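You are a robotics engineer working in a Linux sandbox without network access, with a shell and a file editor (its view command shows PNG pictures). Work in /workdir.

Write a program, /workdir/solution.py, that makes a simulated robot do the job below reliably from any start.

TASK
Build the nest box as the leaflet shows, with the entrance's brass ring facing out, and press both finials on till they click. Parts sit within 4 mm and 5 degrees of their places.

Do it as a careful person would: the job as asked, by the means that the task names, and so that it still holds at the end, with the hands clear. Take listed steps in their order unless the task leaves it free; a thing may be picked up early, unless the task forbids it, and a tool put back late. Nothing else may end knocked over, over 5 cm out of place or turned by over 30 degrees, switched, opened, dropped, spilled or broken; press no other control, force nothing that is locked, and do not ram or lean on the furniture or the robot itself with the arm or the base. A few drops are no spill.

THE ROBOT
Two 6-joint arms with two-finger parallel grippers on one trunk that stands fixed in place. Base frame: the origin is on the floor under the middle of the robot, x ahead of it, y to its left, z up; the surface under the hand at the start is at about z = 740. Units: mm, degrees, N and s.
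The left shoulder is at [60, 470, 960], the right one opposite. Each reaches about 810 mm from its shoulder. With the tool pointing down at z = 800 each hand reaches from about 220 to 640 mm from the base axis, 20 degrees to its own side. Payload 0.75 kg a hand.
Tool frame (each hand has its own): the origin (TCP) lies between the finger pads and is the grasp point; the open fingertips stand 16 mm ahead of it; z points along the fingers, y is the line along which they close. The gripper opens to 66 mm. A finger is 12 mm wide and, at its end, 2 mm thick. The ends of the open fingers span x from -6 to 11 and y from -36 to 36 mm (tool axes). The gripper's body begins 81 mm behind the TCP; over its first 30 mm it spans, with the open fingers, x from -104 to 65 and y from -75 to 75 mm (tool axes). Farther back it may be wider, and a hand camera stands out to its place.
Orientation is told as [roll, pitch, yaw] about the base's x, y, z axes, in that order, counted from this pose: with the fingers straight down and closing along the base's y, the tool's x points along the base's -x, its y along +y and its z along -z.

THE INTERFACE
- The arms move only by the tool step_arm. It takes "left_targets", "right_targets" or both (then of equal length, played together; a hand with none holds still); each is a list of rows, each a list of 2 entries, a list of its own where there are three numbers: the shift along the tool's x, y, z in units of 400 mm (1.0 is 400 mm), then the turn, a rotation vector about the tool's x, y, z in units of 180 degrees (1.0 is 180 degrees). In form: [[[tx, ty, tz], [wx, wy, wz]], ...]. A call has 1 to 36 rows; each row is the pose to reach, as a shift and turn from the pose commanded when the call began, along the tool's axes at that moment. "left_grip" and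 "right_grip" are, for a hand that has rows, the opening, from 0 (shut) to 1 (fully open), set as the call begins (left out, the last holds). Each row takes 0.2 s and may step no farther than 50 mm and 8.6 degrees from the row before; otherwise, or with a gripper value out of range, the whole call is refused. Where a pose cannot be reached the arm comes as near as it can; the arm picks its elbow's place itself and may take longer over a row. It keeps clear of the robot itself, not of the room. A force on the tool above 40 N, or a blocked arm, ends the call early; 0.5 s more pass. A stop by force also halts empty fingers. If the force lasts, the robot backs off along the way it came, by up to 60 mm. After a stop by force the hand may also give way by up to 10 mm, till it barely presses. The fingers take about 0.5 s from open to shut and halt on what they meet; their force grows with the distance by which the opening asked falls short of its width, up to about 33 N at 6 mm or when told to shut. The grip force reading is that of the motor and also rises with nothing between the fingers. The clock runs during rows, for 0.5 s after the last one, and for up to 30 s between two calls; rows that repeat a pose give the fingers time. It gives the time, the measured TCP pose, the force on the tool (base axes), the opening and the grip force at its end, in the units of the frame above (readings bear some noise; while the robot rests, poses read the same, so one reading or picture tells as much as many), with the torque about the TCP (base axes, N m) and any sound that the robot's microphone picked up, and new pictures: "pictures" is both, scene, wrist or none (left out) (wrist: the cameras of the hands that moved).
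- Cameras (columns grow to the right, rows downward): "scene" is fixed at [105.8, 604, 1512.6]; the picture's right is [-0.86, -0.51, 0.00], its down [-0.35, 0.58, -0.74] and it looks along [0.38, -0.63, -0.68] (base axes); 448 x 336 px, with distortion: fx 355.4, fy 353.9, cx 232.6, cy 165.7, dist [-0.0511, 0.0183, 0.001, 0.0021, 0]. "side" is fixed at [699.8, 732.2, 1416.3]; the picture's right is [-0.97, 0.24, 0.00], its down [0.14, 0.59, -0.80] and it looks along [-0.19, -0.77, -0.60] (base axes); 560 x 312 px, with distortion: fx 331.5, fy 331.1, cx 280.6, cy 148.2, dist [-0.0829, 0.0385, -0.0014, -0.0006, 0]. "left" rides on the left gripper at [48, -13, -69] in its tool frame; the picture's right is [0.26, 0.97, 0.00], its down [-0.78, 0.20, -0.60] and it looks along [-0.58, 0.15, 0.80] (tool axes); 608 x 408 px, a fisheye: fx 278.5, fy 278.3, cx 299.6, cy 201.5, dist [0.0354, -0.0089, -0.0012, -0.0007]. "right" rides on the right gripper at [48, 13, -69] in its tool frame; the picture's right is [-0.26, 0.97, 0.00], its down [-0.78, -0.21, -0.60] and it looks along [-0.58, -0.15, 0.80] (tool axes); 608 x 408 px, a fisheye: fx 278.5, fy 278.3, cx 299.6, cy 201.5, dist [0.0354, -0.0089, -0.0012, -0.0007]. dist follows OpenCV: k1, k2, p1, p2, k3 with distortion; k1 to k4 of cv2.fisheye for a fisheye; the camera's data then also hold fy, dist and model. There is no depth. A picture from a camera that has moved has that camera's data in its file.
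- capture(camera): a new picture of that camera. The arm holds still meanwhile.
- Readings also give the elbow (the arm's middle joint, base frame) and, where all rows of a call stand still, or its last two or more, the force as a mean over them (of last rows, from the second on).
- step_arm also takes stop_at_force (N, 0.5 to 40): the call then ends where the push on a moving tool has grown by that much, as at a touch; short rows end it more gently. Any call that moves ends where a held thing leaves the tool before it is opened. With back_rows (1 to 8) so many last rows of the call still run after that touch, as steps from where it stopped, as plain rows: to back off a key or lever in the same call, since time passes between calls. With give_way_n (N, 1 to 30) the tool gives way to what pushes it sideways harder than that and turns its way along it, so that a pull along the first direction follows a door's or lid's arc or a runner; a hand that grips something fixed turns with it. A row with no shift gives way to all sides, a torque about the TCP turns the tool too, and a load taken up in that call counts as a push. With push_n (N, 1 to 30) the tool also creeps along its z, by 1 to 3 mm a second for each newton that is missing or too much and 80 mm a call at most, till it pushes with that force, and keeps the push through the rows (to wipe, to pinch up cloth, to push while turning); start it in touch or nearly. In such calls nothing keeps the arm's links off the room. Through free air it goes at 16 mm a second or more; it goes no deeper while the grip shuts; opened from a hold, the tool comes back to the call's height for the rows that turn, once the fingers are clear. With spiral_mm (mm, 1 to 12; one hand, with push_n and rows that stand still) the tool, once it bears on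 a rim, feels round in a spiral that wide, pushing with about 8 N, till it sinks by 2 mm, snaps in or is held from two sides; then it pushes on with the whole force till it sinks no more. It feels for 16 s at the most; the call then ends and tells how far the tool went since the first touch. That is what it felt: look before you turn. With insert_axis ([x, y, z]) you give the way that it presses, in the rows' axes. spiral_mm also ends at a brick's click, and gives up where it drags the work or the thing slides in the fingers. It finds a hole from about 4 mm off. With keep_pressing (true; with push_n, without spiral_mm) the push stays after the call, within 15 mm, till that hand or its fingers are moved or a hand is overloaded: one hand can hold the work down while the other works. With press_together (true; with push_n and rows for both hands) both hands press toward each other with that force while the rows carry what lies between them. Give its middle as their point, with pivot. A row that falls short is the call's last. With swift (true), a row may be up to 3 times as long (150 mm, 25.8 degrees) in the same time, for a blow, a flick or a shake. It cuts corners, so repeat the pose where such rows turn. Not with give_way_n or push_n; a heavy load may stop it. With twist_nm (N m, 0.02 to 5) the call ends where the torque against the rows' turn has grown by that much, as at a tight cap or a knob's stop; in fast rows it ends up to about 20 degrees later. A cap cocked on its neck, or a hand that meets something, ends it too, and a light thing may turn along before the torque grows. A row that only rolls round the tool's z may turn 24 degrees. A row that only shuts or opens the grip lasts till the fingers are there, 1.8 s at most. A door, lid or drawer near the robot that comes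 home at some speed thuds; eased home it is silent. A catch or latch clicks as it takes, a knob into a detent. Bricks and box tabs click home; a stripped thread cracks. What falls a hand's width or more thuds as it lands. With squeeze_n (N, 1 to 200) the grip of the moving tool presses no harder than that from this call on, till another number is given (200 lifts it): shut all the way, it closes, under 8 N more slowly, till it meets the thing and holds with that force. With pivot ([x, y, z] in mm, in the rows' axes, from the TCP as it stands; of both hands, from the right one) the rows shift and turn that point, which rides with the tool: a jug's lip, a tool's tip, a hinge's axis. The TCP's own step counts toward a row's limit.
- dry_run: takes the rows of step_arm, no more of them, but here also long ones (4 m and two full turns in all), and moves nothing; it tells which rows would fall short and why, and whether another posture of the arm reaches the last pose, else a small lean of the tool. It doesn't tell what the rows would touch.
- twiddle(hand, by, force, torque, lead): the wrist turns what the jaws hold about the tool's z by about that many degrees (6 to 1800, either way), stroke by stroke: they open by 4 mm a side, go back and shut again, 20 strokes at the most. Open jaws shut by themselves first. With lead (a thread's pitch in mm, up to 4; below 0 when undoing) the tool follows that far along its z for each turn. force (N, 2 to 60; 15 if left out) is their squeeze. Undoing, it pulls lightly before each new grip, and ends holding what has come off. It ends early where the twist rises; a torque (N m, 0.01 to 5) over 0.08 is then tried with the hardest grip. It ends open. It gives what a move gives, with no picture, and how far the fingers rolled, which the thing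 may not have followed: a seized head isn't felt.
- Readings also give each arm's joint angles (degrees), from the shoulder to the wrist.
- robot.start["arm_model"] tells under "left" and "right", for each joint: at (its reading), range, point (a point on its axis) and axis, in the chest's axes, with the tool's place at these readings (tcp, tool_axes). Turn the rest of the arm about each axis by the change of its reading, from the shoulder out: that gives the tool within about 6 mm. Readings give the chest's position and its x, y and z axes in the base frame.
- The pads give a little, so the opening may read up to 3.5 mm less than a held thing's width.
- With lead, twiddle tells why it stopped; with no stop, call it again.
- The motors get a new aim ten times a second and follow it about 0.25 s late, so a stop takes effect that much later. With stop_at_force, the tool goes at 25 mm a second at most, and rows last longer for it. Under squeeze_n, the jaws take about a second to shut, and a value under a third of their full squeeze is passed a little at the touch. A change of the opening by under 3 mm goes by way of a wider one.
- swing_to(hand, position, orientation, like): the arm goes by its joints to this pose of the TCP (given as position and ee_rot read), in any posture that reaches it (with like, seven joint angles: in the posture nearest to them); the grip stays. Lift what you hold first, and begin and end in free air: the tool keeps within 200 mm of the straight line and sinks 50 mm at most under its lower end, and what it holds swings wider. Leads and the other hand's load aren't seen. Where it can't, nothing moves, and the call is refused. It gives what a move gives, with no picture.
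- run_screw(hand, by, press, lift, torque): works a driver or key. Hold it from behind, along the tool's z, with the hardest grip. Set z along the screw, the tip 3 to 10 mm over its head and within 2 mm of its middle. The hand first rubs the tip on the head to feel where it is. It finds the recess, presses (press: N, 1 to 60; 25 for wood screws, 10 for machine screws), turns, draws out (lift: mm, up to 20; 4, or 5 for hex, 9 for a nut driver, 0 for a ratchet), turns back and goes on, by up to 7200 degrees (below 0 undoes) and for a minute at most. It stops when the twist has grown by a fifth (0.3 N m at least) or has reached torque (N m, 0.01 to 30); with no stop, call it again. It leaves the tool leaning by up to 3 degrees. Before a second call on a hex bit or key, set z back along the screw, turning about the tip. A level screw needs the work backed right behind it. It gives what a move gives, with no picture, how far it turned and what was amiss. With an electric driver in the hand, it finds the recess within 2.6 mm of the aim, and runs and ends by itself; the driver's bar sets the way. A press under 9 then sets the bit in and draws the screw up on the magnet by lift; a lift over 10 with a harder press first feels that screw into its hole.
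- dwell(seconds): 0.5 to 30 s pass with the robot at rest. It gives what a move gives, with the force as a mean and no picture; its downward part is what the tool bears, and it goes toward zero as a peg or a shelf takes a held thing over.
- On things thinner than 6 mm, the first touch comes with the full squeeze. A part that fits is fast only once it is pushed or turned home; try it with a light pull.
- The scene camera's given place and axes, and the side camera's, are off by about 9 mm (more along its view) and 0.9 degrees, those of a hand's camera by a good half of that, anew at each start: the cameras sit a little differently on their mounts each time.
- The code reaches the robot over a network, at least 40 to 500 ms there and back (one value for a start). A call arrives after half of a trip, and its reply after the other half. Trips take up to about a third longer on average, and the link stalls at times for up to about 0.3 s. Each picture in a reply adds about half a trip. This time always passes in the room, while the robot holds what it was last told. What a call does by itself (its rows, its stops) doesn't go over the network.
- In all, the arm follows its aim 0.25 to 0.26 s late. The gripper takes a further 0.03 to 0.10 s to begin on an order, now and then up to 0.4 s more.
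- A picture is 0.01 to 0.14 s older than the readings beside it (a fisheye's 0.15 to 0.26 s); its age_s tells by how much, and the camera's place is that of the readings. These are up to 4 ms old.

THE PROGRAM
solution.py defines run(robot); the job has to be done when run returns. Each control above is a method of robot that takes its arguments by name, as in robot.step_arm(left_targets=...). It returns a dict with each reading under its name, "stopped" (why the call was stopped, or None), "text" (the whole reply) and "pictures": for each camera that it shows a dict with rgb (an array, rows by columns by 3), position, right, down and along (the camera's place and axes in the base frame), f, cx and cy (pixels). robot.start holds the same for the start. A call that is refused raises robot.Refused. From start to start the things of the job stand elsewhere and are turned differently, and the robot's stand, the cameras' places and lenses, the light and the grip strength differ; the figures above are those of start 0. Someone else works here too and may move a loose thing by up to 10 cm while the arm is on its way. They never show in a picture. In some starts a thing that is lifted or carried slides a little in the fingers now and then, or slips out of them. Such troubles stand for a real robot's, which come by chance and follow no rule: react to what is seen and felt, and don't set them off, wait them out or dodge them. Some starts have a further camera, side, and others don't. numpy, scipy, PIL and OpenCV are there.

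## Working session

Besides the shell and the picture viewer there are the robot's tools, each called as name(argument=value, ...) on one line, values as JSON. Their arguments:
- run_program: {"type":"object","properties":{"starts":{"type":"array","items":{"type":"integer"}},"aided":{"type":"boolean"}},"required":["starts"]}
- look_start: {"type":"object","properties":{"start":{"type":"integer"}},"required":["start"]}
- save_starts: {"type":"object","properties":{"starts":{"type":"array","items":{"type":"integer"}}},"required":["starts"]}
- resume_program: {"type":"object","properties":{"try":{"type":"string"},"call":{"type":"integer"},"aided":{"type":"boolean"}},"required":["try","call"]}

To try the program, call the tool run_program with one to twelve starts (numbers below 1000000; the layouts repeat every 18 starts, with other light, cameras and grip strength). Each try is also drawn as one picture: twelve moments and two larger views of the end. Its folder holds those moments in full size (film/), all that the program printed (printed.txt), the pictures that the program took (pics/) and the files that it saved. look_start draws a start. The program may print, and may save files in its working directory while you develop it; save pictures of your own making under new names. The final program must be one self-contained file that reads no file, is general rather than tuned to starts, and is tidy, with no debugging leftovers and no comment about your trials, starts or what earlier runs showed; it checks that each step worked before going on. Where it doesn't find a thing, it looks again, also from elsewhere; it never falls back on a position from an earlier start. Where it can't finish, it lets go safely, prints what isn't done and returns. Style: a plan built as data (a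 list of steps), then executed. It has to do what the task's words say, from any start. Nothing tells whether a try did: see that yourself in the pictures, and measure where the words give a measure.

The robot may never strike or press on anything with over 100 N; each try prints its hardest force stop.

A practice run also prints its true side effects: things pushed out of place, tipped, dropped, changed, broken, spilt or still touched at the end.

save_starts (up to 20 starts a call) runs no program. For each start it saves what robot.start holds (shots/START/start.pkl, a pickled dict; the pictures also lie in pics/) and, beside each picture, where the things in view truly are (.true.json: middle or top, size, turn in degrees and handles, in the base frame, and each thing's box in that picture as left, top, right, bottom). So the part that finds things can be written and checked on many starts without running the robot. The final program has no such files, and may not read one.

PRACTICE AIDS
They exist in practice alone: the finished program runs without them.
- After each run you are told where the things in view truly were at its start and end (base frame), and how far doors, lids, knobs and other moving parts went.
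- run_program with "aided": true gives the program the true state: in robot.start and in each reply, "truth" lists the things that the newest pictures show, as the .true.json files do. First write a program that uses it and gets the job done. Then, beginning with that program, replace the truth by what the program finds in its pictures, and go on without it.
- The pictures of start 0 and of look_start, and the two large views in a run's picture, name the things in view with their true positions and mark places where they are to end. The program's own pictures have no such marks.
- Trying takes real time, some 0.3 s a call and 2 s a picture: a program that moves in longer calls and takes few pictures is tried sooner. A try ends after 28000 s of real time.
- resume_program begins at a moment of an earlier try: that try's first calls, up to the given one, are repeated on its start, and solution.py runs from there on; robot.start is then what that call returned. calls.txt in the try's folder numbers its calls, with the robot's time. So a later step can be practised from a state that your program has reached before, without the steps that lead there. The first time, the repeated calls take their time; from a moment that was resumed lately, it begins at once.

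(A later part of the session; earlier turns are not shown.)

```bash
cd /workdir; cat src/j_skills.py
```

```text
# ---------------------------------------------------------------- handling

SLIP = np.array([1.5, 0.3, 1.5, 0.8, 2.0, 0.8])
WIDER = [ON_TABLE * [size, size, 1, 1, 1, size / 2.5] for size in (5, 14)]


class Handler(Scout):

    def hold_look(self, arm, slip=1.0):
        """Measures anew how the part lies between the fingers."""
        part = arm.held
        pad = inv(part.local) @ pose(PAD)
        self.world.loosen(part, SLIP * slip, pad)
        view = self.look(arm)
        self.world.insist(view, part, part, [SLIP * [3, 1, 3, 2, 3, 2], SLIP * [6, 2, 6, 3, 7, 3]], pad)
        self.audit(view)
        note('  held', part.fit, twist_of(part.local @ arm.grip.T), arm.width)
        return view

    def take(self, arm, part, grip, tight=False):
        world, planned = self.world, part.pose() @ grip.T
        self.reach(arm, [backed(planned), planned], grip.loosed if tight else grip.open)
        view = self.look(arm)
        if part.holder is None:
            world.insist(view, part, part, WIDER[:1])
            part.lost = part.fit < 0.45 or norm((part.pose() @ grip.T - planned)[:3, 3]) > 14
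        elif part.carrier() is None:
            world.insist(view, part, part.holder if part.holder.kind in RACKS else part, WIDER)
        self.audit(view)
        goal = part.pose() @ grip.T
        note('  sighted', part.fit, part.seen, miss_of(planned, goal))
        if any(body.lost for body in world.bodies) or norm(goal[:3, 3] - planned[:3, 3]) > 14:
            raise Trouble('things have been moved')
        axis = unit(goal[:3, 3] - backed(goal)[:3, 3])
        near = shifted(goal, -axis * (RUN + 12))
        self.glide(arm, near, trust=0.8)
        self.glide(arm, goal, 4, near, trust=0.6)
        for _ in range(4):
            across, along = stray(arm.tool(), goal, apply(goal, PAD), axis)
            note('  at grip', across, along)
            if across < 1.8 and abs(along) < 1.8:
                break
            self.run_up(arm, goal, axis, 0.6)
        self.close_on(arm, part, grip, max(across, abs(along)) < 5)

    def close_on(self, arm, part, grip, there=True):
        width = arm.width
        if there:
            self.grip(arm, 0)
        note('  width', arm.width, self.reply[arm.name + '_finger_force'])
        if not there or not self.gripped(arm, grip):
            self.let_go(arm, width)
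            self.world.loosen(part, ON_TABLE * 3)
            part.lost = part.holder is None
            raise Trouble('the fingers did not get hold of the %s' % part.kind)
        off = twist_of(inv(grip.T) @ inv(part.pose()) @ arm.tool()) * [1, 0, 1, 0, 1, 0]
        local = inv(grip.T @ nudge(off))
        part.origin = (part.holder, part.local)
        self.world.put(part, local, [1.2, 0.6, 1.2, 1, 1.5, 1], arm, inv(local) @ pose(PAD))
        arm.held, arm.grip = part, grip

    @staticmethod
    def gripped(arm, grip):
        return abs(arm.width + 1 - grip.width) < 3.5

    def let_go(self, arm, width, aside=0 * UP):
        arm.held = None
        self.glide(arm, shifted(arm.tool(), aside), width=width, rest=2, trust=0)
        self.glide(arm, backed(arm.tool()), 9)

    def lift(self, arm):
        self.glide(arm, shifted(arm.tool(), UP * LIFT), 7)

    def carry(self, arm, *poses):
        self.reach(arm, [T @ inv(arm.held.local) for T in poses])
        return self.hold_look(arm)

    def lower(self, arm, goal):
        """Lets the part down to the pose goal and lets go of it there."""
        world, part = self.world, arm.held
        self.carry(arm, shifted(goal, UP * LIFT), goal)
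        self.glide(arm, shifted(goal, UP * 22) @ inv(part.local), 8)
        self.glide(arm, shifted(goal, -UP) @ inv(part.local), 3, trust=0)
        miss = miss_of(part.pose(), goal)
        note('  down', miss)
        if miss[2] < -3:
            self.push(arm, -3 * UP, part.middle())
        self.relax(arm)
        miss *= [1, 1, 0, 0, 0, 1]
        world.put(part, pose(goal[:3, 3] - miss[:3], turn(-miss[3:]) @ goal[:3, :3]), found_doubt(part.kind))
        self.let_go(arm, arm.grip.open)
        view = self.look(arm)
        world.insist(view, part, part, WIDER)
        self.audit(view)
        note('MOVED', part.fit, miss_of(part.pose(), goal))

    def set_down(self, move, goal):
        price, part, arm, grip, _ = move
        note('MOVE', part.kind, arm.name, price, grip.T[:3, 3], part.middle(), goal[:2, 3], yaw_of(goal))
        self.take(arm, part, grip)
        self.lift(arm)
        self.lower(arm, goal)

    def pass_on(self, first, second, T):
        """One hand takes a part and holds it out for the other."""
        note('PASS', first.arm.name, first.price, second.price, T[:3, 3], first.grip.T[:3, 2], second.grip.T[:3, 2])
        part, giver = first.part, first.arm
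        self.take(giver, part, first.grip)
        origin = part.origin
        self.lift(giver)
        self.park(second.arm)
        self.carry(giver, T)
        self.take(second.arm, part, second.grip)
        part.origin = origin
        self.let_go(giver, first.grip.open + 10)
        self.park(giver)

    def drag(self, move, goal):
        world = self.world
        price, floor, arm, grip, _ = move
        note('DRAG', arm.name, price, grip.T[:3, 3])
        self.take(arm, floor, grip)
        world.hand_over(floor, None)
        self.glide(arm, shifted(goal @ grip.T, UP * 2), 6, trust=0)
        self.relax(arm)
        there = arm.tool() @ inv(grip.T)
        world.put(floor, pose((*there[:2, 3], TABLE), rz(yaw_of(there))), ON_TABLE * [2, 2, 1, 1, 1, 8], None,
                  pose(grip.T[:3, 3]))
        self.let_go(arm, grip.loosed)
        view = self.look(arm)
        world.insist(view, floor, floor, WIDER)
        self.audit(view)
        note('floor', floor.fit, twist_of(floor.pose()), twist_of(goal))

    def find_lost(self):
        for body in self.world.bodies:
            if body.lost:
                self.relocate(body)

    def seek_dropped(self, part):
        world = self.world
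        world.put(part, part.origin[1], found_doubt(part.kind), part.origin[0])
        view = self.inspect(part.middle())
        if view:
            world.insist(view, part, part, WIDER)
        if part.fit < 0.55:
            if part.kind not in LYING:
                raise Hopeless('the %s has fallen where it cannot be picked up' % part.kind)
            part.lost = True


# ---------------------------------------------------------------- putting together

TAP, LEAN, CLICK_FORCES = 8.5, 16.0, (6, 10, 15, 21, 28)
PLAY = {'floor': ON_TABLE * [0.6, 0.6, 0, 0, 0, 0.3], 'post': [0.1, 0.1, 0.1, 0.6, 0.6, 0.3]}


def leaning(place, side, angle, edge, height):
    """A wall's pose over its grooves when it leans to one side; edge and height tell where its lowest edge is."""
    return place.T @ pose((0, side * edge, place.depth + height), rx(-side * angle)) @ pose((0, -4 * side, 0))


class Fitting:
    """The work of putting the part that an arm holds into its place."""

    def __init__(self, builder, arm, place, same):
        self.builder, self.world, self.arm, self.place, self.same = builder, builder.world, arm, place, same
        self.part, self.grip, self.helper = arm.held, arm.grip, self.world.other(arm)
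        self.sights, self.runs = [], 0
        self.axis = builder.floor.pose()[:3, :3] @ place.axis
        self.start = place.at(place.depth)
        if place.depth > 100:
            self.side = min((1, -1), key=lambda side: arm.strain(self.tool(leaning(place, side, LEAN, 1, RUN))))
            self.start = leaning(place, self.side, LEAN, 1, 0)

    def tool(self, T):
        """The tool's pose that puts the part at T in the floor board's frame."""
        return self.place.frame(self.world) @ T @ self.same @ inv(self.part.local)

    def mouth(self):
        return apply(self.place.frame(self.world), self.place.mouth)

    def off(self, T):
        return stray(self.arm.tool(), self.tool(T), self.mouth(), self.axis)

    def depth(self):
        return self.off(self.place.at(self.place.depth))[1]

    def state(self):
        return twist_of(inv(self.place.frame(self.world) @ self.place.T) @ self.part.pose() @ inv(self.same))

    def come(self, past, trust):
        self.builder.run_up(self.arm, self.tool(self.start), self.axis, trust, self.mouth().mean(0), past)

    def push(self, force):
        self.builder.push(self.arm, self.axis * force, self.mouth().mean(0))

    def course(self):
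        """Poses of the tool all along the way that it will go."""
        place = self.place
        tools = [self.tool(place.at(out)) for out in np.linspace(place.depth + RUN, 0, 2 + int(place.depth / 50))]
        return [shifted(self.tool(self.start), -self.axis * (HOVER + RUN))] + tools + [backed(tools[-1])]

    def jostle(self):
        for body in self.world.bodies:
            if body.home is not None or body.kind == 'floor':
                self.world.loosen(body, PLAY.get(body.kind, [0.5, 0.5, 0.2, 0.3, 0.3, 0.3]))

    def watch(self, anew=False, slip=0.4):
        """Looks at the part and its place with the other hand's camera."""
        builder, part, view = self.builder, self.part, None
        self.world.loosen(part, SLIP * slip, inv(part.local) @ pose(PAD))
        if anew:
            postures = [self.arm.q] + [builder.joints(self.arm, T) for T in self.course()]
            view = builder.observe(self.helper, self.mouth() - self.axis * 5, 170,
                                   lambda way: 60 * abs(way @ self.axis - 0.6), shun=self.sights[-2:], others=postures)
            self.sights.append(unit(self.mouth().mean(0) - self.helper.camera()[:3, 3]))
        view = view or builder.look(self.helper)
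        note('  watched', part.fit, self.state(), self.sights[-1] if anew else '')
        return view

    def bring(self):
        builder = self.builder
        builder.reach(self.arm, self.course())
        view = builder.hold_look(self.arm)
        if builder.floor.seen > 60 and builder.floor.fit < 0.5:
            self.world.insist(view, builder.floor, builder.floor, WIDER)
        if builder.floor.lost:
            builder.relocate(builder.floor)
            self.bring()

    def hover(self, anew):
        self.come(-HOVER - 3, 0.8)
        self.watch(anew)
        for _ in range(4):
            self.come(-HOVER, 0.5)
            note('  hover', self.off(self.start))
            if self.off(self.start)[0] < 1.6:
                break

    def rock_in(self):
        """Dips the leaning wall's lowest edge into the grooves, draws it against their side and rights the wall."""
        arm, builder = self.arm, self.builder
        steps = [(LEAN, 1, h, 0) for h in (1.5, -1)] + [(LEAN, 1, -1.5, dip) for dip in (2, 4)]
        steps += [(LEAN, edge, -1.5, 4) for edge in (4, 7, 10, 13)]
        steps += [(LEAN * left, edge, h, 5) for left, edge, h in zip(
            np.linspace(0.9, 0, 10), (13, 12, 11, 10, 10, 9, 8, 7, 5, 4), np.linspace(-2, -7, 10))]
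        lever = math.radians(norm((self.mouth().mean(0) - arm.shoulder)[:2]))
        path = [builder.joints(arm, self.tool(leaning(self.place, self.side, *step))) + [0, dip / lever, 0, 0, 0, 0]
                for *step, dip in steps]
        builder.follow(arm, path, trust=0)

    def enter(self):
        """Tries to start the part in its place; tells whether it went in."""
        if self.place.depth > 100:
            self.rock_in()
        else:
            self.come(TAP, 0)
            if 1.2 < self.depth() < 5:
                note('  half', self.state())
                self.push(5)
        self.jostle()
        note('  felt', self.state())
        if self.place.depth > 20 and self.depth() > 4:
            self.builder.hold_look(self.arm, 2)
        note('  tap', self.state(), 'IN' if self.depth() > 4.5 else '--')
        return self.depth() > 4.5

    def drive_home(self):
        """Takes the part the rest of the way; tells whether it sits."""
        arm, builder, depth = self.arm, self.builder, self.place.depth
        home, out = self.tool(self.place.T), depth - self.depth()
        while out > 0:
            step = min(out + 1, 32)
            builder.glide(arm, shifted(home, -self.axis * (out - step)), 5, shifted(home, -self.axis * out), trust=0)
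            out -= step
            note('  in', out, self.state(), arm.force)
            if depth - self.depth() - out > 9:
                break
        for force in CLICK_FORCES if self.place.kind == 'finial' else (2.5 if self.place.kind == 'perch' else 4, 7):
            if self.clicked() or (force == 7 and self.depth() > depth + 1.2 - self.place.slack):
                break
            self.push(force)
            note('  push', force, self.state(), arm.force, arm.width)
        builder.relax(arm)
        self.jostle()
        self.watch(slip=1.5)
        if not self.sits() or self.part.fit < 0.5:
            builder.hold_look(arm, 2)
        note('  seated', self.state(), self.sits())
        return self.sits()

    def clicked(self):
        return self.place.kind == 'finial' and any('snap' in sound or 'click' in sound for sound in self.builder.sounds)

    def sits(self):
        across, along = self.off(self.place.T)
        return self.clicked() or (across < 5 and along > -self.place.slack)

    def withdraw(self):
        out = max(0.0, self.depth()) + HOVER + 4
        self.builder.glide(self.arm, shifted(self.arm.tool(), -self.axis * out), 6, trust=0)
        self.builder.hold_look(self.arm, 2)
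        self.builder.glide(self.arm, self.course()[0], 12)

    def insert(self):
        across, along = self.off(self.place.at(self.place.depth))
        if across < 15 and -HOVER < along < self.place.depth + 5:
            if along > 4.5 and self.drive_home():
                return
            self.withdraw()
        self.bring()
        for attempt in range(6):
            self.hover(attempt % 2 == 0)
            if self.enter() and self.drive_home():
                return
            self.withdraw()
        raise Trouble('the %s would not go into its place' % self.place.kind)

    def stays(self):
        """Looks whether the part that has been let go is still in its place."""
        builder, part, place = self.builder, self.part, self.place
        self.world.loosen(part, np.ones(6))
        for arm in (self.arm, self.helper):
            view = builder.look(arm)
            if part.fit < 0.55:
                self.world.insist(view, part, part, [[2, 2, 5, 1, 1, 1]])
            builder.audit(view)
            goal = place.frame(self.world) @ place.T @ self.same
            across, along = stray(part.pose(), goal, self.mouth() + self.axis * place.depth, self.axis)
            note('DONE', part.fit, part.seen, across, along, self.state())
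            if part.fit > 0.45 and across < 5 and along > -3:
                return True
        return False

    def run(self, holder):
        self.runs += 1
        self.builder.sounds.clear()
        regripped = not self.arm.held
        if regripped:
            self.builder.take(self.arm, self.part, self.grip, tight=True)
        self.insert()
        self.world.hand_over(self.part, holder)
        self.builder.let_go(self.arm, self.grip.loosed, -self.axis * (3 if self.place.kind == 'roof' else 0))
        if not self.stays() and not regripped:
            raise Trouble('the %s did not stay in its place' % self.place.kind)


class Builder(Handler):

    def __init__(self, robot):
        super().__init__(robot)
        self.site, self.failed, self.fitting = None, set(), None

    def untried(self, arm, grip):
        return not grip.loose and (arm, grip) not in self.failed

    def fetch(self, place):
        """Takes a part in a grip that will do for its place, and tells that move."""
        world = self.world
        for _ in range(3):
            frame = place.frame(world)
            parts = [part for part in world.of_kind(place.kind) if part.home is None]
            target, sources = seat(world, parts[0], place, frame), [resting(world, part, part.pose()) for part in parts]
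            move = min(filter(None, (cheapest(source, target, self.untried) for source in sources)),
                       key=lambda move: move.price, default=None)
            direct = move.price if move else math.inf
            if direct < 8:
                break
            if place.kind not in ('finial', 'perch'):
                price, first, second, T = min((passing(source, target, self.untried) for source in sources),
                                              key=lambda option: option[0])
                if price + 3 < direct:
                    self.failed.add((second.arm, second.grip))
                    self.pass_on(first, second, T)
                    return second
            if place.kind not in LYING:
                break
            area = footprint(self.floor.shape, frame)
            price, first, spot = min((staging(world, part, place, frame, area) for part in parts),
                                     key=lambda option: option[0])
            if price >= direct:
                break
            self.set_down(first, spot)
            self.find_lost()
        if move is None:
            raise Trouble('found no way to take the %s to its place' % place.kind)
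        note('FIT', place.kind, round(move.price, 1), move.arm.name, move.part.middle(), 'z',
             (move.part.pose() @ move.grip.T)[:3, 2], move.grip.T[:3, 3])
        self.failed.add((move.arm, move.grip))
        self.take(move.arm, move.part, move.grip)
        self.lift(move.arm)
        return move

    def fit(self, place):
        if self.fitting is None:
            move = self.fetch(place)
            self.fitting = Fitting(self, move.arm, place, SAME[place.kind][move.way])
        self.fitting.run(self.floor)
        self.fitting.part.home, self.fitting = place.T @ self.fitting.same, None
        self.failed.clear()

    def put_back(self, arm):
        """Returns the part in the hand to where it came from, or else leaves it on the table."""
        part = arm.held
        holder, local = part.origin
        if holder is not None:
            return Fitting(self, arm, Berth(part.kind, holder, local), np.eye(4)).run(holder)
        if arm.strain(local @ inv(part.local)) == math.inf:
            return self.set_aside(arm)
        return self.lower(arm, local)

    def set_aside(self, arm):
        world, part = self.world, arm.held
        for _, T in free_spots(world, part, footprint(HOUSE, self.floor.pose())):
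            spot = resting(world, part, T)
            move = cheapest(spot, spot, lambda other, grip: other is arm and grip is arm.grip)
            if move and move.price < 20:
                return self.lower(arm, T @ SAME[part.kind][move.way])
        raise Trouble('found nowhere to put the %s down' % part.kind)

    def recover(self):
        """Makes ready for another try. A part that is on its way to its place gets a second run in the same grip."""
        fitting = self.fitting
        for arm in self.world.arms:
            part = arm.held
            if part is self.floor:
                part.lost = True
                self.let_go(arm, arm.grip.loosed)
            elif part and not self.holds(arm):
                self.fitting = None
                self.let_go(arm, arm.grip.open)
                self.seek_dropped(part)
            elif part and not (fitting and (fitting.runs < 2 or not self.returnable(arm))):
                self.fitting = None
                self.put_back(arm)
        if fitting and fitting is self.fitting and not fitting.arm.held and fitting.runs > 1:
            self.fitting = None
            self.seek_dropped(fitting.part)

    @staticmethod
    def returnable(arm):
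        holder, local = arm.held.origin
        return holder is None or arm.strain(holder.pose() @ local @ inv(arm.held.local)) < 20

    def give_up(self):
        """Empties the hands and takes them clear, as far as that still goes."""
        for arm, skill in itertools.product(self.world.arms, (self.put_back, self.set_aside)):
            if arm.held:
                with contextlib.suppress(Trouble, self.robot.Refused):
                    skill(arm)
        with contextlib.suppress(Trouble, self.robot.Refused):
            self.retire()

    def clear_site(self, places):
        """Chooses a site within reach of both arms and sets aside the parts that lie in the way."""
        world, floor = self.world, self.floor
        self.site = site = site_for(world)
        note('SITE', site[:2, 3])
        for _ in range(10):
            self.find_lost()
            swept = footprint(floor.shape, floor.pose(), site)
            parts = [part for part in world.of_kind(*LYING) if in_way(world, part, site, swept)]
            if not parts:
                return
            for part in parts:
                place = next(place for place in places if place.kind == part.kind)
                _, move, spot = staging(world, part, place, site, swept)
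                if move:
                    self.set_down(move, spot)
                    break
            else:
                break
        raise Trouble('found no way to clear the table')

    def prepare(self, places):
        """Draws the floor board to a cleared site."""
        world, floor = self.world, self.floor
        self.clear_site(places)
        for _ in range(5):
            self.find_lost()
            miss = miss_of(floor.pose(), self.site)
            if norm(miss[:3]) < 12 and abs(miss[5]) < 5:
                return
            source = Station(world, floor, [[floor.pose()]])
            for share in (1, 0.6, 0.3):
                goal = blend(floor.pose(), self.site, share)
                move = cheapest(source, Station(world, floor, [[blend(floor.pose(), goal, 0.5), goal]]))
                if move:
                    self.drag(move, goal)
                    break
        raise Trouble('the floor board could not be brought within reach')

    def retire(self):
        for arm in sorted(self.world.arms, key=lambda arm: -arm.tool()[2, 3]):
            self.park(arm)
```

```bash
cd /workdir; cat src/g_drive.py src/h_scout.py
```

```text
# ---------------------------------------------------------------- driving the arms

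FRICTION = np.array([0.16, 1.1, 0.33, 0.25, 0.25, 0.2])
RUN, LEAST_RUN = 16.0, np.array([0.35, 0.6, 0.5, 0.0, 0.5, 0.0])
STIFFNESS = np.array([2.0, 2.6, 4.6, 0.9, 0.9, 0.9])


def miss_of(T, goal):
    return np.concatenate([goal[:3, 3] - T[:3, 3], turn_of(goal[:3, :3] @ T[:3, :3].T)])


def stray(T, goal, points, axis):
    """How far the points, which ride with the tool, lie from where they would be at goal: across axis and along it."""
    off = apply(T @ inv(goal), points).reshape(-1, 3) - points
    return norm(off - np.outer(off @ axis, axis)).max(), (off @ axis).min()


class Driver:
    """Moves the arms. Each joint trails its command by its friction, so the command leads by that much."""

    def __init__(self, robot):
        self.robot, self.world = robot, World(robot.start)
        self.reply, self.sounds = robot.start, []

    def call(self, name, **arguments):
        self.reply = getattr(self.robot, name)(**arguments)
        self.world.read(self.reply)
        self.sounds.append(str(self.reply.get('heard')))
        return self.reply

    def send(self, arm, commands, width=None, rest=0, **extra):
        """Plays joint commands as rows; tells whether they all ran."""
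        rows, before = [], arm.command
        for q in commands:
            step = inv(arm.chain(before)[2]) @ arm.chain(q)[2]
            count = int(max(norm(step[:3, 3]) / 42, norm(turn_of(step)) / 7.5, np.abs(q - before).max() / 12)) + 1
            rows += list(np.linspace(before, q, count + 1)[1:])
            before = q
        rows += [before] * rest
        for part in np.array_split(rows, 1 + (len(rows) - 1) // 36):
            back = inv(arm.chain(arm.command)[2])
            targets = [twist_of(back @ arm.chain(q)[2]) for q in part]
            arguments = {arm.name + '_targets': [[(t[:3] / 400).tolist(), (t[3:] / 180).tolist()] for t in targets]}
            if width is not None:
                arguments[arm.name + '_grip'] = min(1.0, width / OPEN)
            reply = self.call('step_arm', **arguments, **extra)
            arm.command = part[-1]
            short = reply['stopped'] or any('out of reach' in key for key in reply)
            if short:
                arm.command, arm.heading = arm.q.copy(), np.zeros(6)
            if arm.held and not self.holds(arm):
                raise Trouble('the %s left the fingers' % arm.held.kind)
            if short:
                return False
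        return True

    @staticmethod
    def holds(arm):
        return arm.width > 0.4 * arm.grip.width

    def follow(self, arm, path, width=None, rest=0, trust=0.8):
        """Takes the joints through the angles in path, and learns by the share trust from where they end."""
        commands, mark = [], arm.command - arm.heading * FRICTION
        for q in path:
            going = np.abs(q - mark) > 0.15
            arm.heading = np.where(going, np.sign(q - mark), arm.heading)
            mark = np.where(going, q, mark)
            commands.append(q + arm.heading * FRICTION)
        if not self.send(arm, commands, width, rest):
            return False
        arm.command = arm.command + trust * (arm.q + arm.heading * FRICTION - arm.command)
        return True

    def travel(self, arm, goal, width=None, tries=3):
        """Goes to the joint angles goal through free air."""
        wide = arm.width if width is None else max(width, arm.width)
        way = [arm.q] + Room(self.world, arm).route(arm.q, goal, wide)
        path = []
        for a, b in zip(way, way[1:]):
            count = 2 + int(max(travel_length(b - a) / 38, np.abs(b - a).max() / 7))
            part = np.arange(1, count + 1) / count
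            path += list(a + (b - a) * (part - 0.6 * np.sin(2 * math.pi * part) / (2 * math.pi))[:, None])
        if not self.follow(arm, path, width, rest=1):
            # A nearly straight arm takes its own friction for a push.
            if not tries or arm.q[2] > 50:
                raise Trouble('the %s arm was stopped on its way' % arm.name)
            self.travel(arm, goal, width, tries - 1)

    @staticmethod
    def joints(arm, T):
        q = arm.solve(T, -5)
        if q is None:
            raise Trouble('the %s arm cannot reach' % arm.name)
        return q

    def line(self, arm, start, goal, step):
        count = 1 + int(max(norm(goal[:3, 3] - start[:3, 3]), 3 * norm(turn_of(inv(start) @ goal))) / step - 0.01)
        return [self.joints(arm, blend(start, goal, i / count)) for i in range(1, count + 1)]

    def glide(self, arm, goal, step=12.0, start=None, **how):
        """Takes the tool straight to the pose goal."""
        return self.follow(arm, self.line(arm, arm.tool() if start is None else start, goal, step), **how)

    def run_up(self, arm, goal, axis, trust, point=None, past=0.0):
        """Backs off and comes along axis to goal, or so far past it, in even steps, so that each joint stops alike
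        every time. Joints that would hardly move are set early and then kept still."""
        q = self.joints(arm, goal)
        rates = arm.rates(q, goal[:3, 3] if point is None else point) * np.repeat([1, 3], 3)[:, None]
        wanted = np.append(RUN * axis, np.zeros(3))
        way = np.linalg.lstsq(rates, wanted, rcond=0.01)[0]
        idle = np.abs(way) < LEAST_RUN
        aside = idle * LEAST_RUN * np.sign(rates.T @ wanted + [20, 0, 0, 0, 0, 0])
        way = np.linalg.lstsq(rates * ~idle, wanted, rcond=0.01)[0]
        first = RUN - min(past, 0.0)
        lefts = np.append(first, np.linspace(first, -past, 1 + round((first + past) / 4))) / RUN
        path = [q - way * left - aside * max(0, 1 - max(0, i - 1) / 2) for i, left in enumerate(lefts)]
        self.follow(arm, path, trust=trust)

    def push(self, arm, force, point):
        """Commands the joints so far past where they are that the tool presses with this force at point."""
        torque = np.degrees(arm.rates(arm.q, point)[:3].T @ force) / 1000
        arm.heading = np.where(np.abs(torque) > 0.6 * FRICTION * STIFFNESS, np.sign(torque), 0)
        goal = arm.q + arm.heading * FRICTION + torque / STIFFNESS
        self.send(arm, np.linspace(arm.command, goal, 4)[1:], rest=1)

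    def relax(self, arm):
        arm.heading = np.zeros(6)
        self.send(arm, [arm.q])

    def grip(self, arm, width):
        self.send(arm, [], width, rest=3)

    def photo(self, arm):
        return View(arm, Shot(self.robot.capture(camera=arm.name)['pictures'][arm.name]), self.reply)

    def look(self, arm):
        view = self.photo(arm)
        self.world.see(arm, view.shot)
        return view


# ---------------------------------------------------------------- looking around

STOCK = {'leaflet': 1, 'post rack': 1, 'wall rack': 1, 'roof rack': 1, 'ridge': 1, 'gable': 2, 'finial': 2, 'perch': 1}
LOOKOUTS = [(280, 270, 1070, 10, -12, 0), (370, 90, 1040, 50, 35, 160), (540, 130, 1030, 35, 45, 160),
            (660, 300, 1030, 15, 45, 160)]
NOWHERE = pose((0, 0, -5000))


def found_doubt(kind):
    return ON_TABLE * [2.5, 2.5, 1, 1, 1, 130 / SHAPES[kind].radius]


class Scout(Driver):

    @property
    def floor(self):
        return self.world.of_kind('floor')[0]

    def park(self, arm):
        goal = arm.solve(aim((300, -330 * arm.side, 1090), 25 * arm.side, 15))
        if travel_length(goal - arm.q) > 60:
            self.travel(arm, goal)

    def reach(self, arm, tools, width=None):
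        """Goes to the first of these poses of the tool; the other arm makes way for them all."""
        world, other = self.world, self.world.other(arm)
        postures = [self.joints(arm, T) for T in tools]
        if not other.held:
            standing = [body for body in world.bodies if body is not arm.held]
            room, direct = Room(world, other, standing, postures), Room(world, arm, standing)
            ends = [(arm.q, direct.gap_at(arm.q, OPEN))]
            if room.gap_at(other.q, OPEN) < 15 or not direct.passable(arm.q, postures[0], OPEN, ends):
                self.park(other)
        self.travel(arm, postures[0], width)

    def observe(self, arm, points, distance, cost, **wishes):
        """Looks at the points from a good place, if the arm has one."""
        q = vantage(self.world, arm, points, distance, cost, **wishes)
        if q is None:
            return None
        self.travel(arm, q, OPEN)
        return self.look(arm)

    def review(self, views):
        """Takes in the pictures once more, with all that is known by now; yields each in its turn."""
        world = self.world
        for arm in world.arms:
            world.cov[arm.slot, arm.slot] += np.diag(0.2 * ARM_DOUBT) ** 2
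        for view in views:
            world.read(view.reply)
            world.see(view.arm, view.shot)
            view.settle(world)
            yield view
        world.read(self.reply)
        world.table = table_outline(views)

    def hunt(self, kind, views):
        """The pose of a thing of this kind that is not yet known, or None."""
        taken = [footprint(body.shape, body.pose()) for body in self.world.bodies if body.middle()[2] > 0]
        T, _, (colour, edges, _) = LIKENESS[kind].hunt(views, self.world.table, taken)
        return T if colour + 2 * edges > (0.6 if kind == 'leaflet' else 1.15) else None

    def take_stock(self, kinds, views):
        world = self.world
        for kind in kinds:
            for _ in range(STOCK[kind] - len(world.of_kind(kind))):
                T = self.hunt(kind, views)
                if T is None:
                    break
                found = [world.add(kind, T, found_doubt(kind))]
                if kind in RACKS:
                    found += [world.add(RACKS[kind][0], pose(place), [0.7, 0.7, 0.3, 0.5, 0.5, 1], found[0])
                              for place in RACKS[kind][1]]
                for view, body in itertools.product(views, found):
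                    view.blank(body.shape, view.back @ body.pose(), 5)

    def find_floor(self, views):
        options = [(*LIKENESS['floor'].hunt([view], self.world.table)[:2], view) for view in views]
        T, score, view = max(options, key=lambda option: option[1])
        if score > 1.8:
            self.world.add('floor', T @ pose(R=rz(-90 * round(yaw_of(T) / 90))), ON_TABLE * [25, 25, 1, 1, 1, 5])
            views.sort(key=lambda other: other is not view)

    def groove_marks(self, view, post):
        """How well each quarter turn of the post suits this picture."""
        local, marks = post.local, []
        for yaw in range(0, 360, 90):
            post.local = local @ pose(R=rz(yaw))
            trace = self.world.traces(view.arm, view.shot, [post]).get(post)
            strengths = view.shot.crossings(trace.pixels, trace.normals, 1)[1][:, 0] if trace else np.zeros(0)
            marks.append((strengths ** 2 / (strengths ** 2 + 100) - 0.4).sum())
        post.local = local
        return np.array(marks)

    def ring_marks(self, view, wall):
        """For each face of the wall, how much this picture speaks for a brass ring: it is yellower than the wood."""
        marks = []
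        for y in (-4.5, 4.5):
            points = apply(wall.pose(), [circle((0, y, 102), (0, 1, 0), radius, 24) for radius in (20, 31)])
            pixels = view.pixels(points)
            shown = (view.shot.inside(pixels) & ~self.world.hidden(view.arm, np.vstack(points)).reshape(2, -1)).all(0)
            yellow = view.shot.sample(view.tone, pixels) @ [0.5, 0.5, -1]
            shown &= norm(pixels[0] - pixels[1]) > 3
            marks.append(((yellow[0] - yellow[1]) / 0.15 - 0.4).clip(-0.6, 1)[shown].sum())
        return np.array(marks)

    def tell_apart(self, views):
        """Finds which way the posts' grooves face, and which wall is the entrance and where its ring is."""
        world = self.world
        posts, walls = world.of_kind('post'), world.of_kind('wall')
        grooves, rings = np.zeros((len(posts), 4)), np.zeros((len(walls), 2))
        for view in self.review(views):
            grooves += [self.groove_marks(view, post) for post in posts]
            rings += [self.ring_marks(view, wall) for wall in walls]
        note('votes', *(grooves - grooves.max(1)[:, None]), *rings)
        for post, marks in zip(posts, grooves):
            world.relabel(post, 'post', 90 * marks.argmax())
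        for number, face in sorted(np.ndindex(rings.shape), key=lambda index: -rings[index]):
            if rings.max() > 25:
                break
            T = walls[number].pose() @ pose((0, 0, 102), rz(180 * face))
            view = self.observe(world.arms[int(T[1, 3] < 0)], apply(T, circle((0, -5, 0), (0, 1, 0), 20, 8)), 220,
                                cost=lambda way: 100 * abs(way @ T[:3, 1] - 0.7))
            if view:
                view.settle(world)
                rings += [self.ring_marks(view, wall) for wall in walls]
        if rings.max() <= 15:
            raise Trouble('could not tell which wall is the entrance')
        number, face = np.unravel_index(rings.argmax(), rings.shape)
        world.relabel(walls[number], 'entrance', 180 * face)

    def further_views(self, views):
        """Yields new pictures of the spots on the table that the views show least."""
        world = self.world
        spots = table_grid(40).reshape(-1, 3)
        spots = spots[depth_in(world.table, spots) > 20]
        for body in world.bodies:
            if body.middle()[2] > 0:
                spots = spots[depth_in(footprint(body.shape, body.pose()), spots) < -10]
        while len(spots):
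            shown = sum(view.shot.sample(view.open, view.pixels(spots[None]))[0] for view in views)
            spot = spots[(shown + (spots[:, 0] - 500).clip(0) / 150).argmin()]
            spots = spots[norm(spots - spot) > 130]
            view = self.inspect(spot)
            if view:
                yield view

    def inspect(self, spot):
        """A picture of this spot of the table from well above, or None."""
        for arm in sorted(self.world.arms, key=lambda arm: norm(arm.shoulder - spot)):
            if not arm.held:
                if not self.world.other(arm).held:
                    self.park(self.world.other(arm))
                view = self.observe(arm, spot, 290, cost=lambda way: 60 * (1 + way[2]))
                if view:
                    view.settle(self.world)
                    return view
        return None

    def survey(self):
        """Finds all the parts, and with them how the arms and their cameras truly stand."""
        world = self.world
        views = [View(arm, Shot(self.reply['pictures'][arm.name]), self.reply) for arm in world.arms]
        for arm in world.arms:
            self.park(world.other(arm))
            for x, y, z, heading, tilt, roll in LOOKOUTS:
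                self.travel(arm, arm.solve(aim((x, -y * arm.side, z), heading * arm.side, tilt, roll * arm.side), -3))
                views.append(self.photo(arm))
        self.identify(views)

    def identify(self, views):
        world = self.world
        list(self.review(views))
        for view in itertools.chain([None], itertools.islice(self.further_views(views), 10)):
            views += [view] if view else []
            if not world.of_kind('floor'):
                self.find_floor(views)
                list(self.review(views))
            self.take_stock(['leaflet', *RACKS], views)
            if all(world.of_kind(kind) for kind in RACKS) and not world.of_kind('entrance'):
                self.tell_apart(views)
            self.take_stock(STOCK, views)
            missing = [kind for kind, count in (STOCK | {'floor': 1}).items()
                       if kind != 'leaflet' and len(world.of_kind(kind)) < count]
            if not missing:
                list(self.review(views))
                return
        raise Trouble('could not find: ' + ', '.join(missing))

    def audit(self, view):
        """Marks the loose things that the picture should show and does not."""
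        world = self.world
        doubtful = [body for body in world.of_kind('floor', *LYING)
                    if body.holder is None and body.seen > 15 and body.fit < 0.55]
        if doubtful:
            view.settle(world)
        for body in doubtful:
            likeness, T = LIKENESS[body.kind], body.pose()
            points = apply(T, likeness.inner)
            body.local = NOWHERE
            pixels = view.pixels(points)
            pixels = pixels[view.shot.inside(pixels) & ~world.hidden(view.arm, points)]
            body.local = T
            if len(pixels) > 25:
                body.lost |= view.shot.sample(view.colours['table'].astype(np.float32), pixels[None]).mean() > 0.4

    def relocate(self, part):
        """Finds a thing anew that is not where it was."""
        world, before = self.world, part.pose()
        for arm in world.arms:
            if arm.tool()[2, 3] < TABLE + 130 and not arm.held:
                self.glide(arm, shifted(arm.tool(), UP * 70))
        first = self.inspect(before[:3, 3] * [1, 1, 0] + UP * TABLE)
        world.put(part, NOWHERE, ON_TABLE)
        views = []
        for view in filter(None, itertools.chain([first], itertools.islice(self.further_views(views), 10))):
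            view.settle(world)
            views.append(view)
            T = self.hunt(part.kind, views)
            if T is not None:
                period = LIKENESS[part.kind].period
                T = T @ pose(R=rz(period * round(yaw_of(inv(T) @ before) / period)))
                world.put(part, T, found_doubt(part.kind))
                world.see(view.arm, view.shot)
                part.lost = False
                note('RELOCATED', part.kind, before[:3, 3], part.pose()[:3, 3], part.fit)
                return
        raise Hopeless('could not find the %s again' % part.kind)
```

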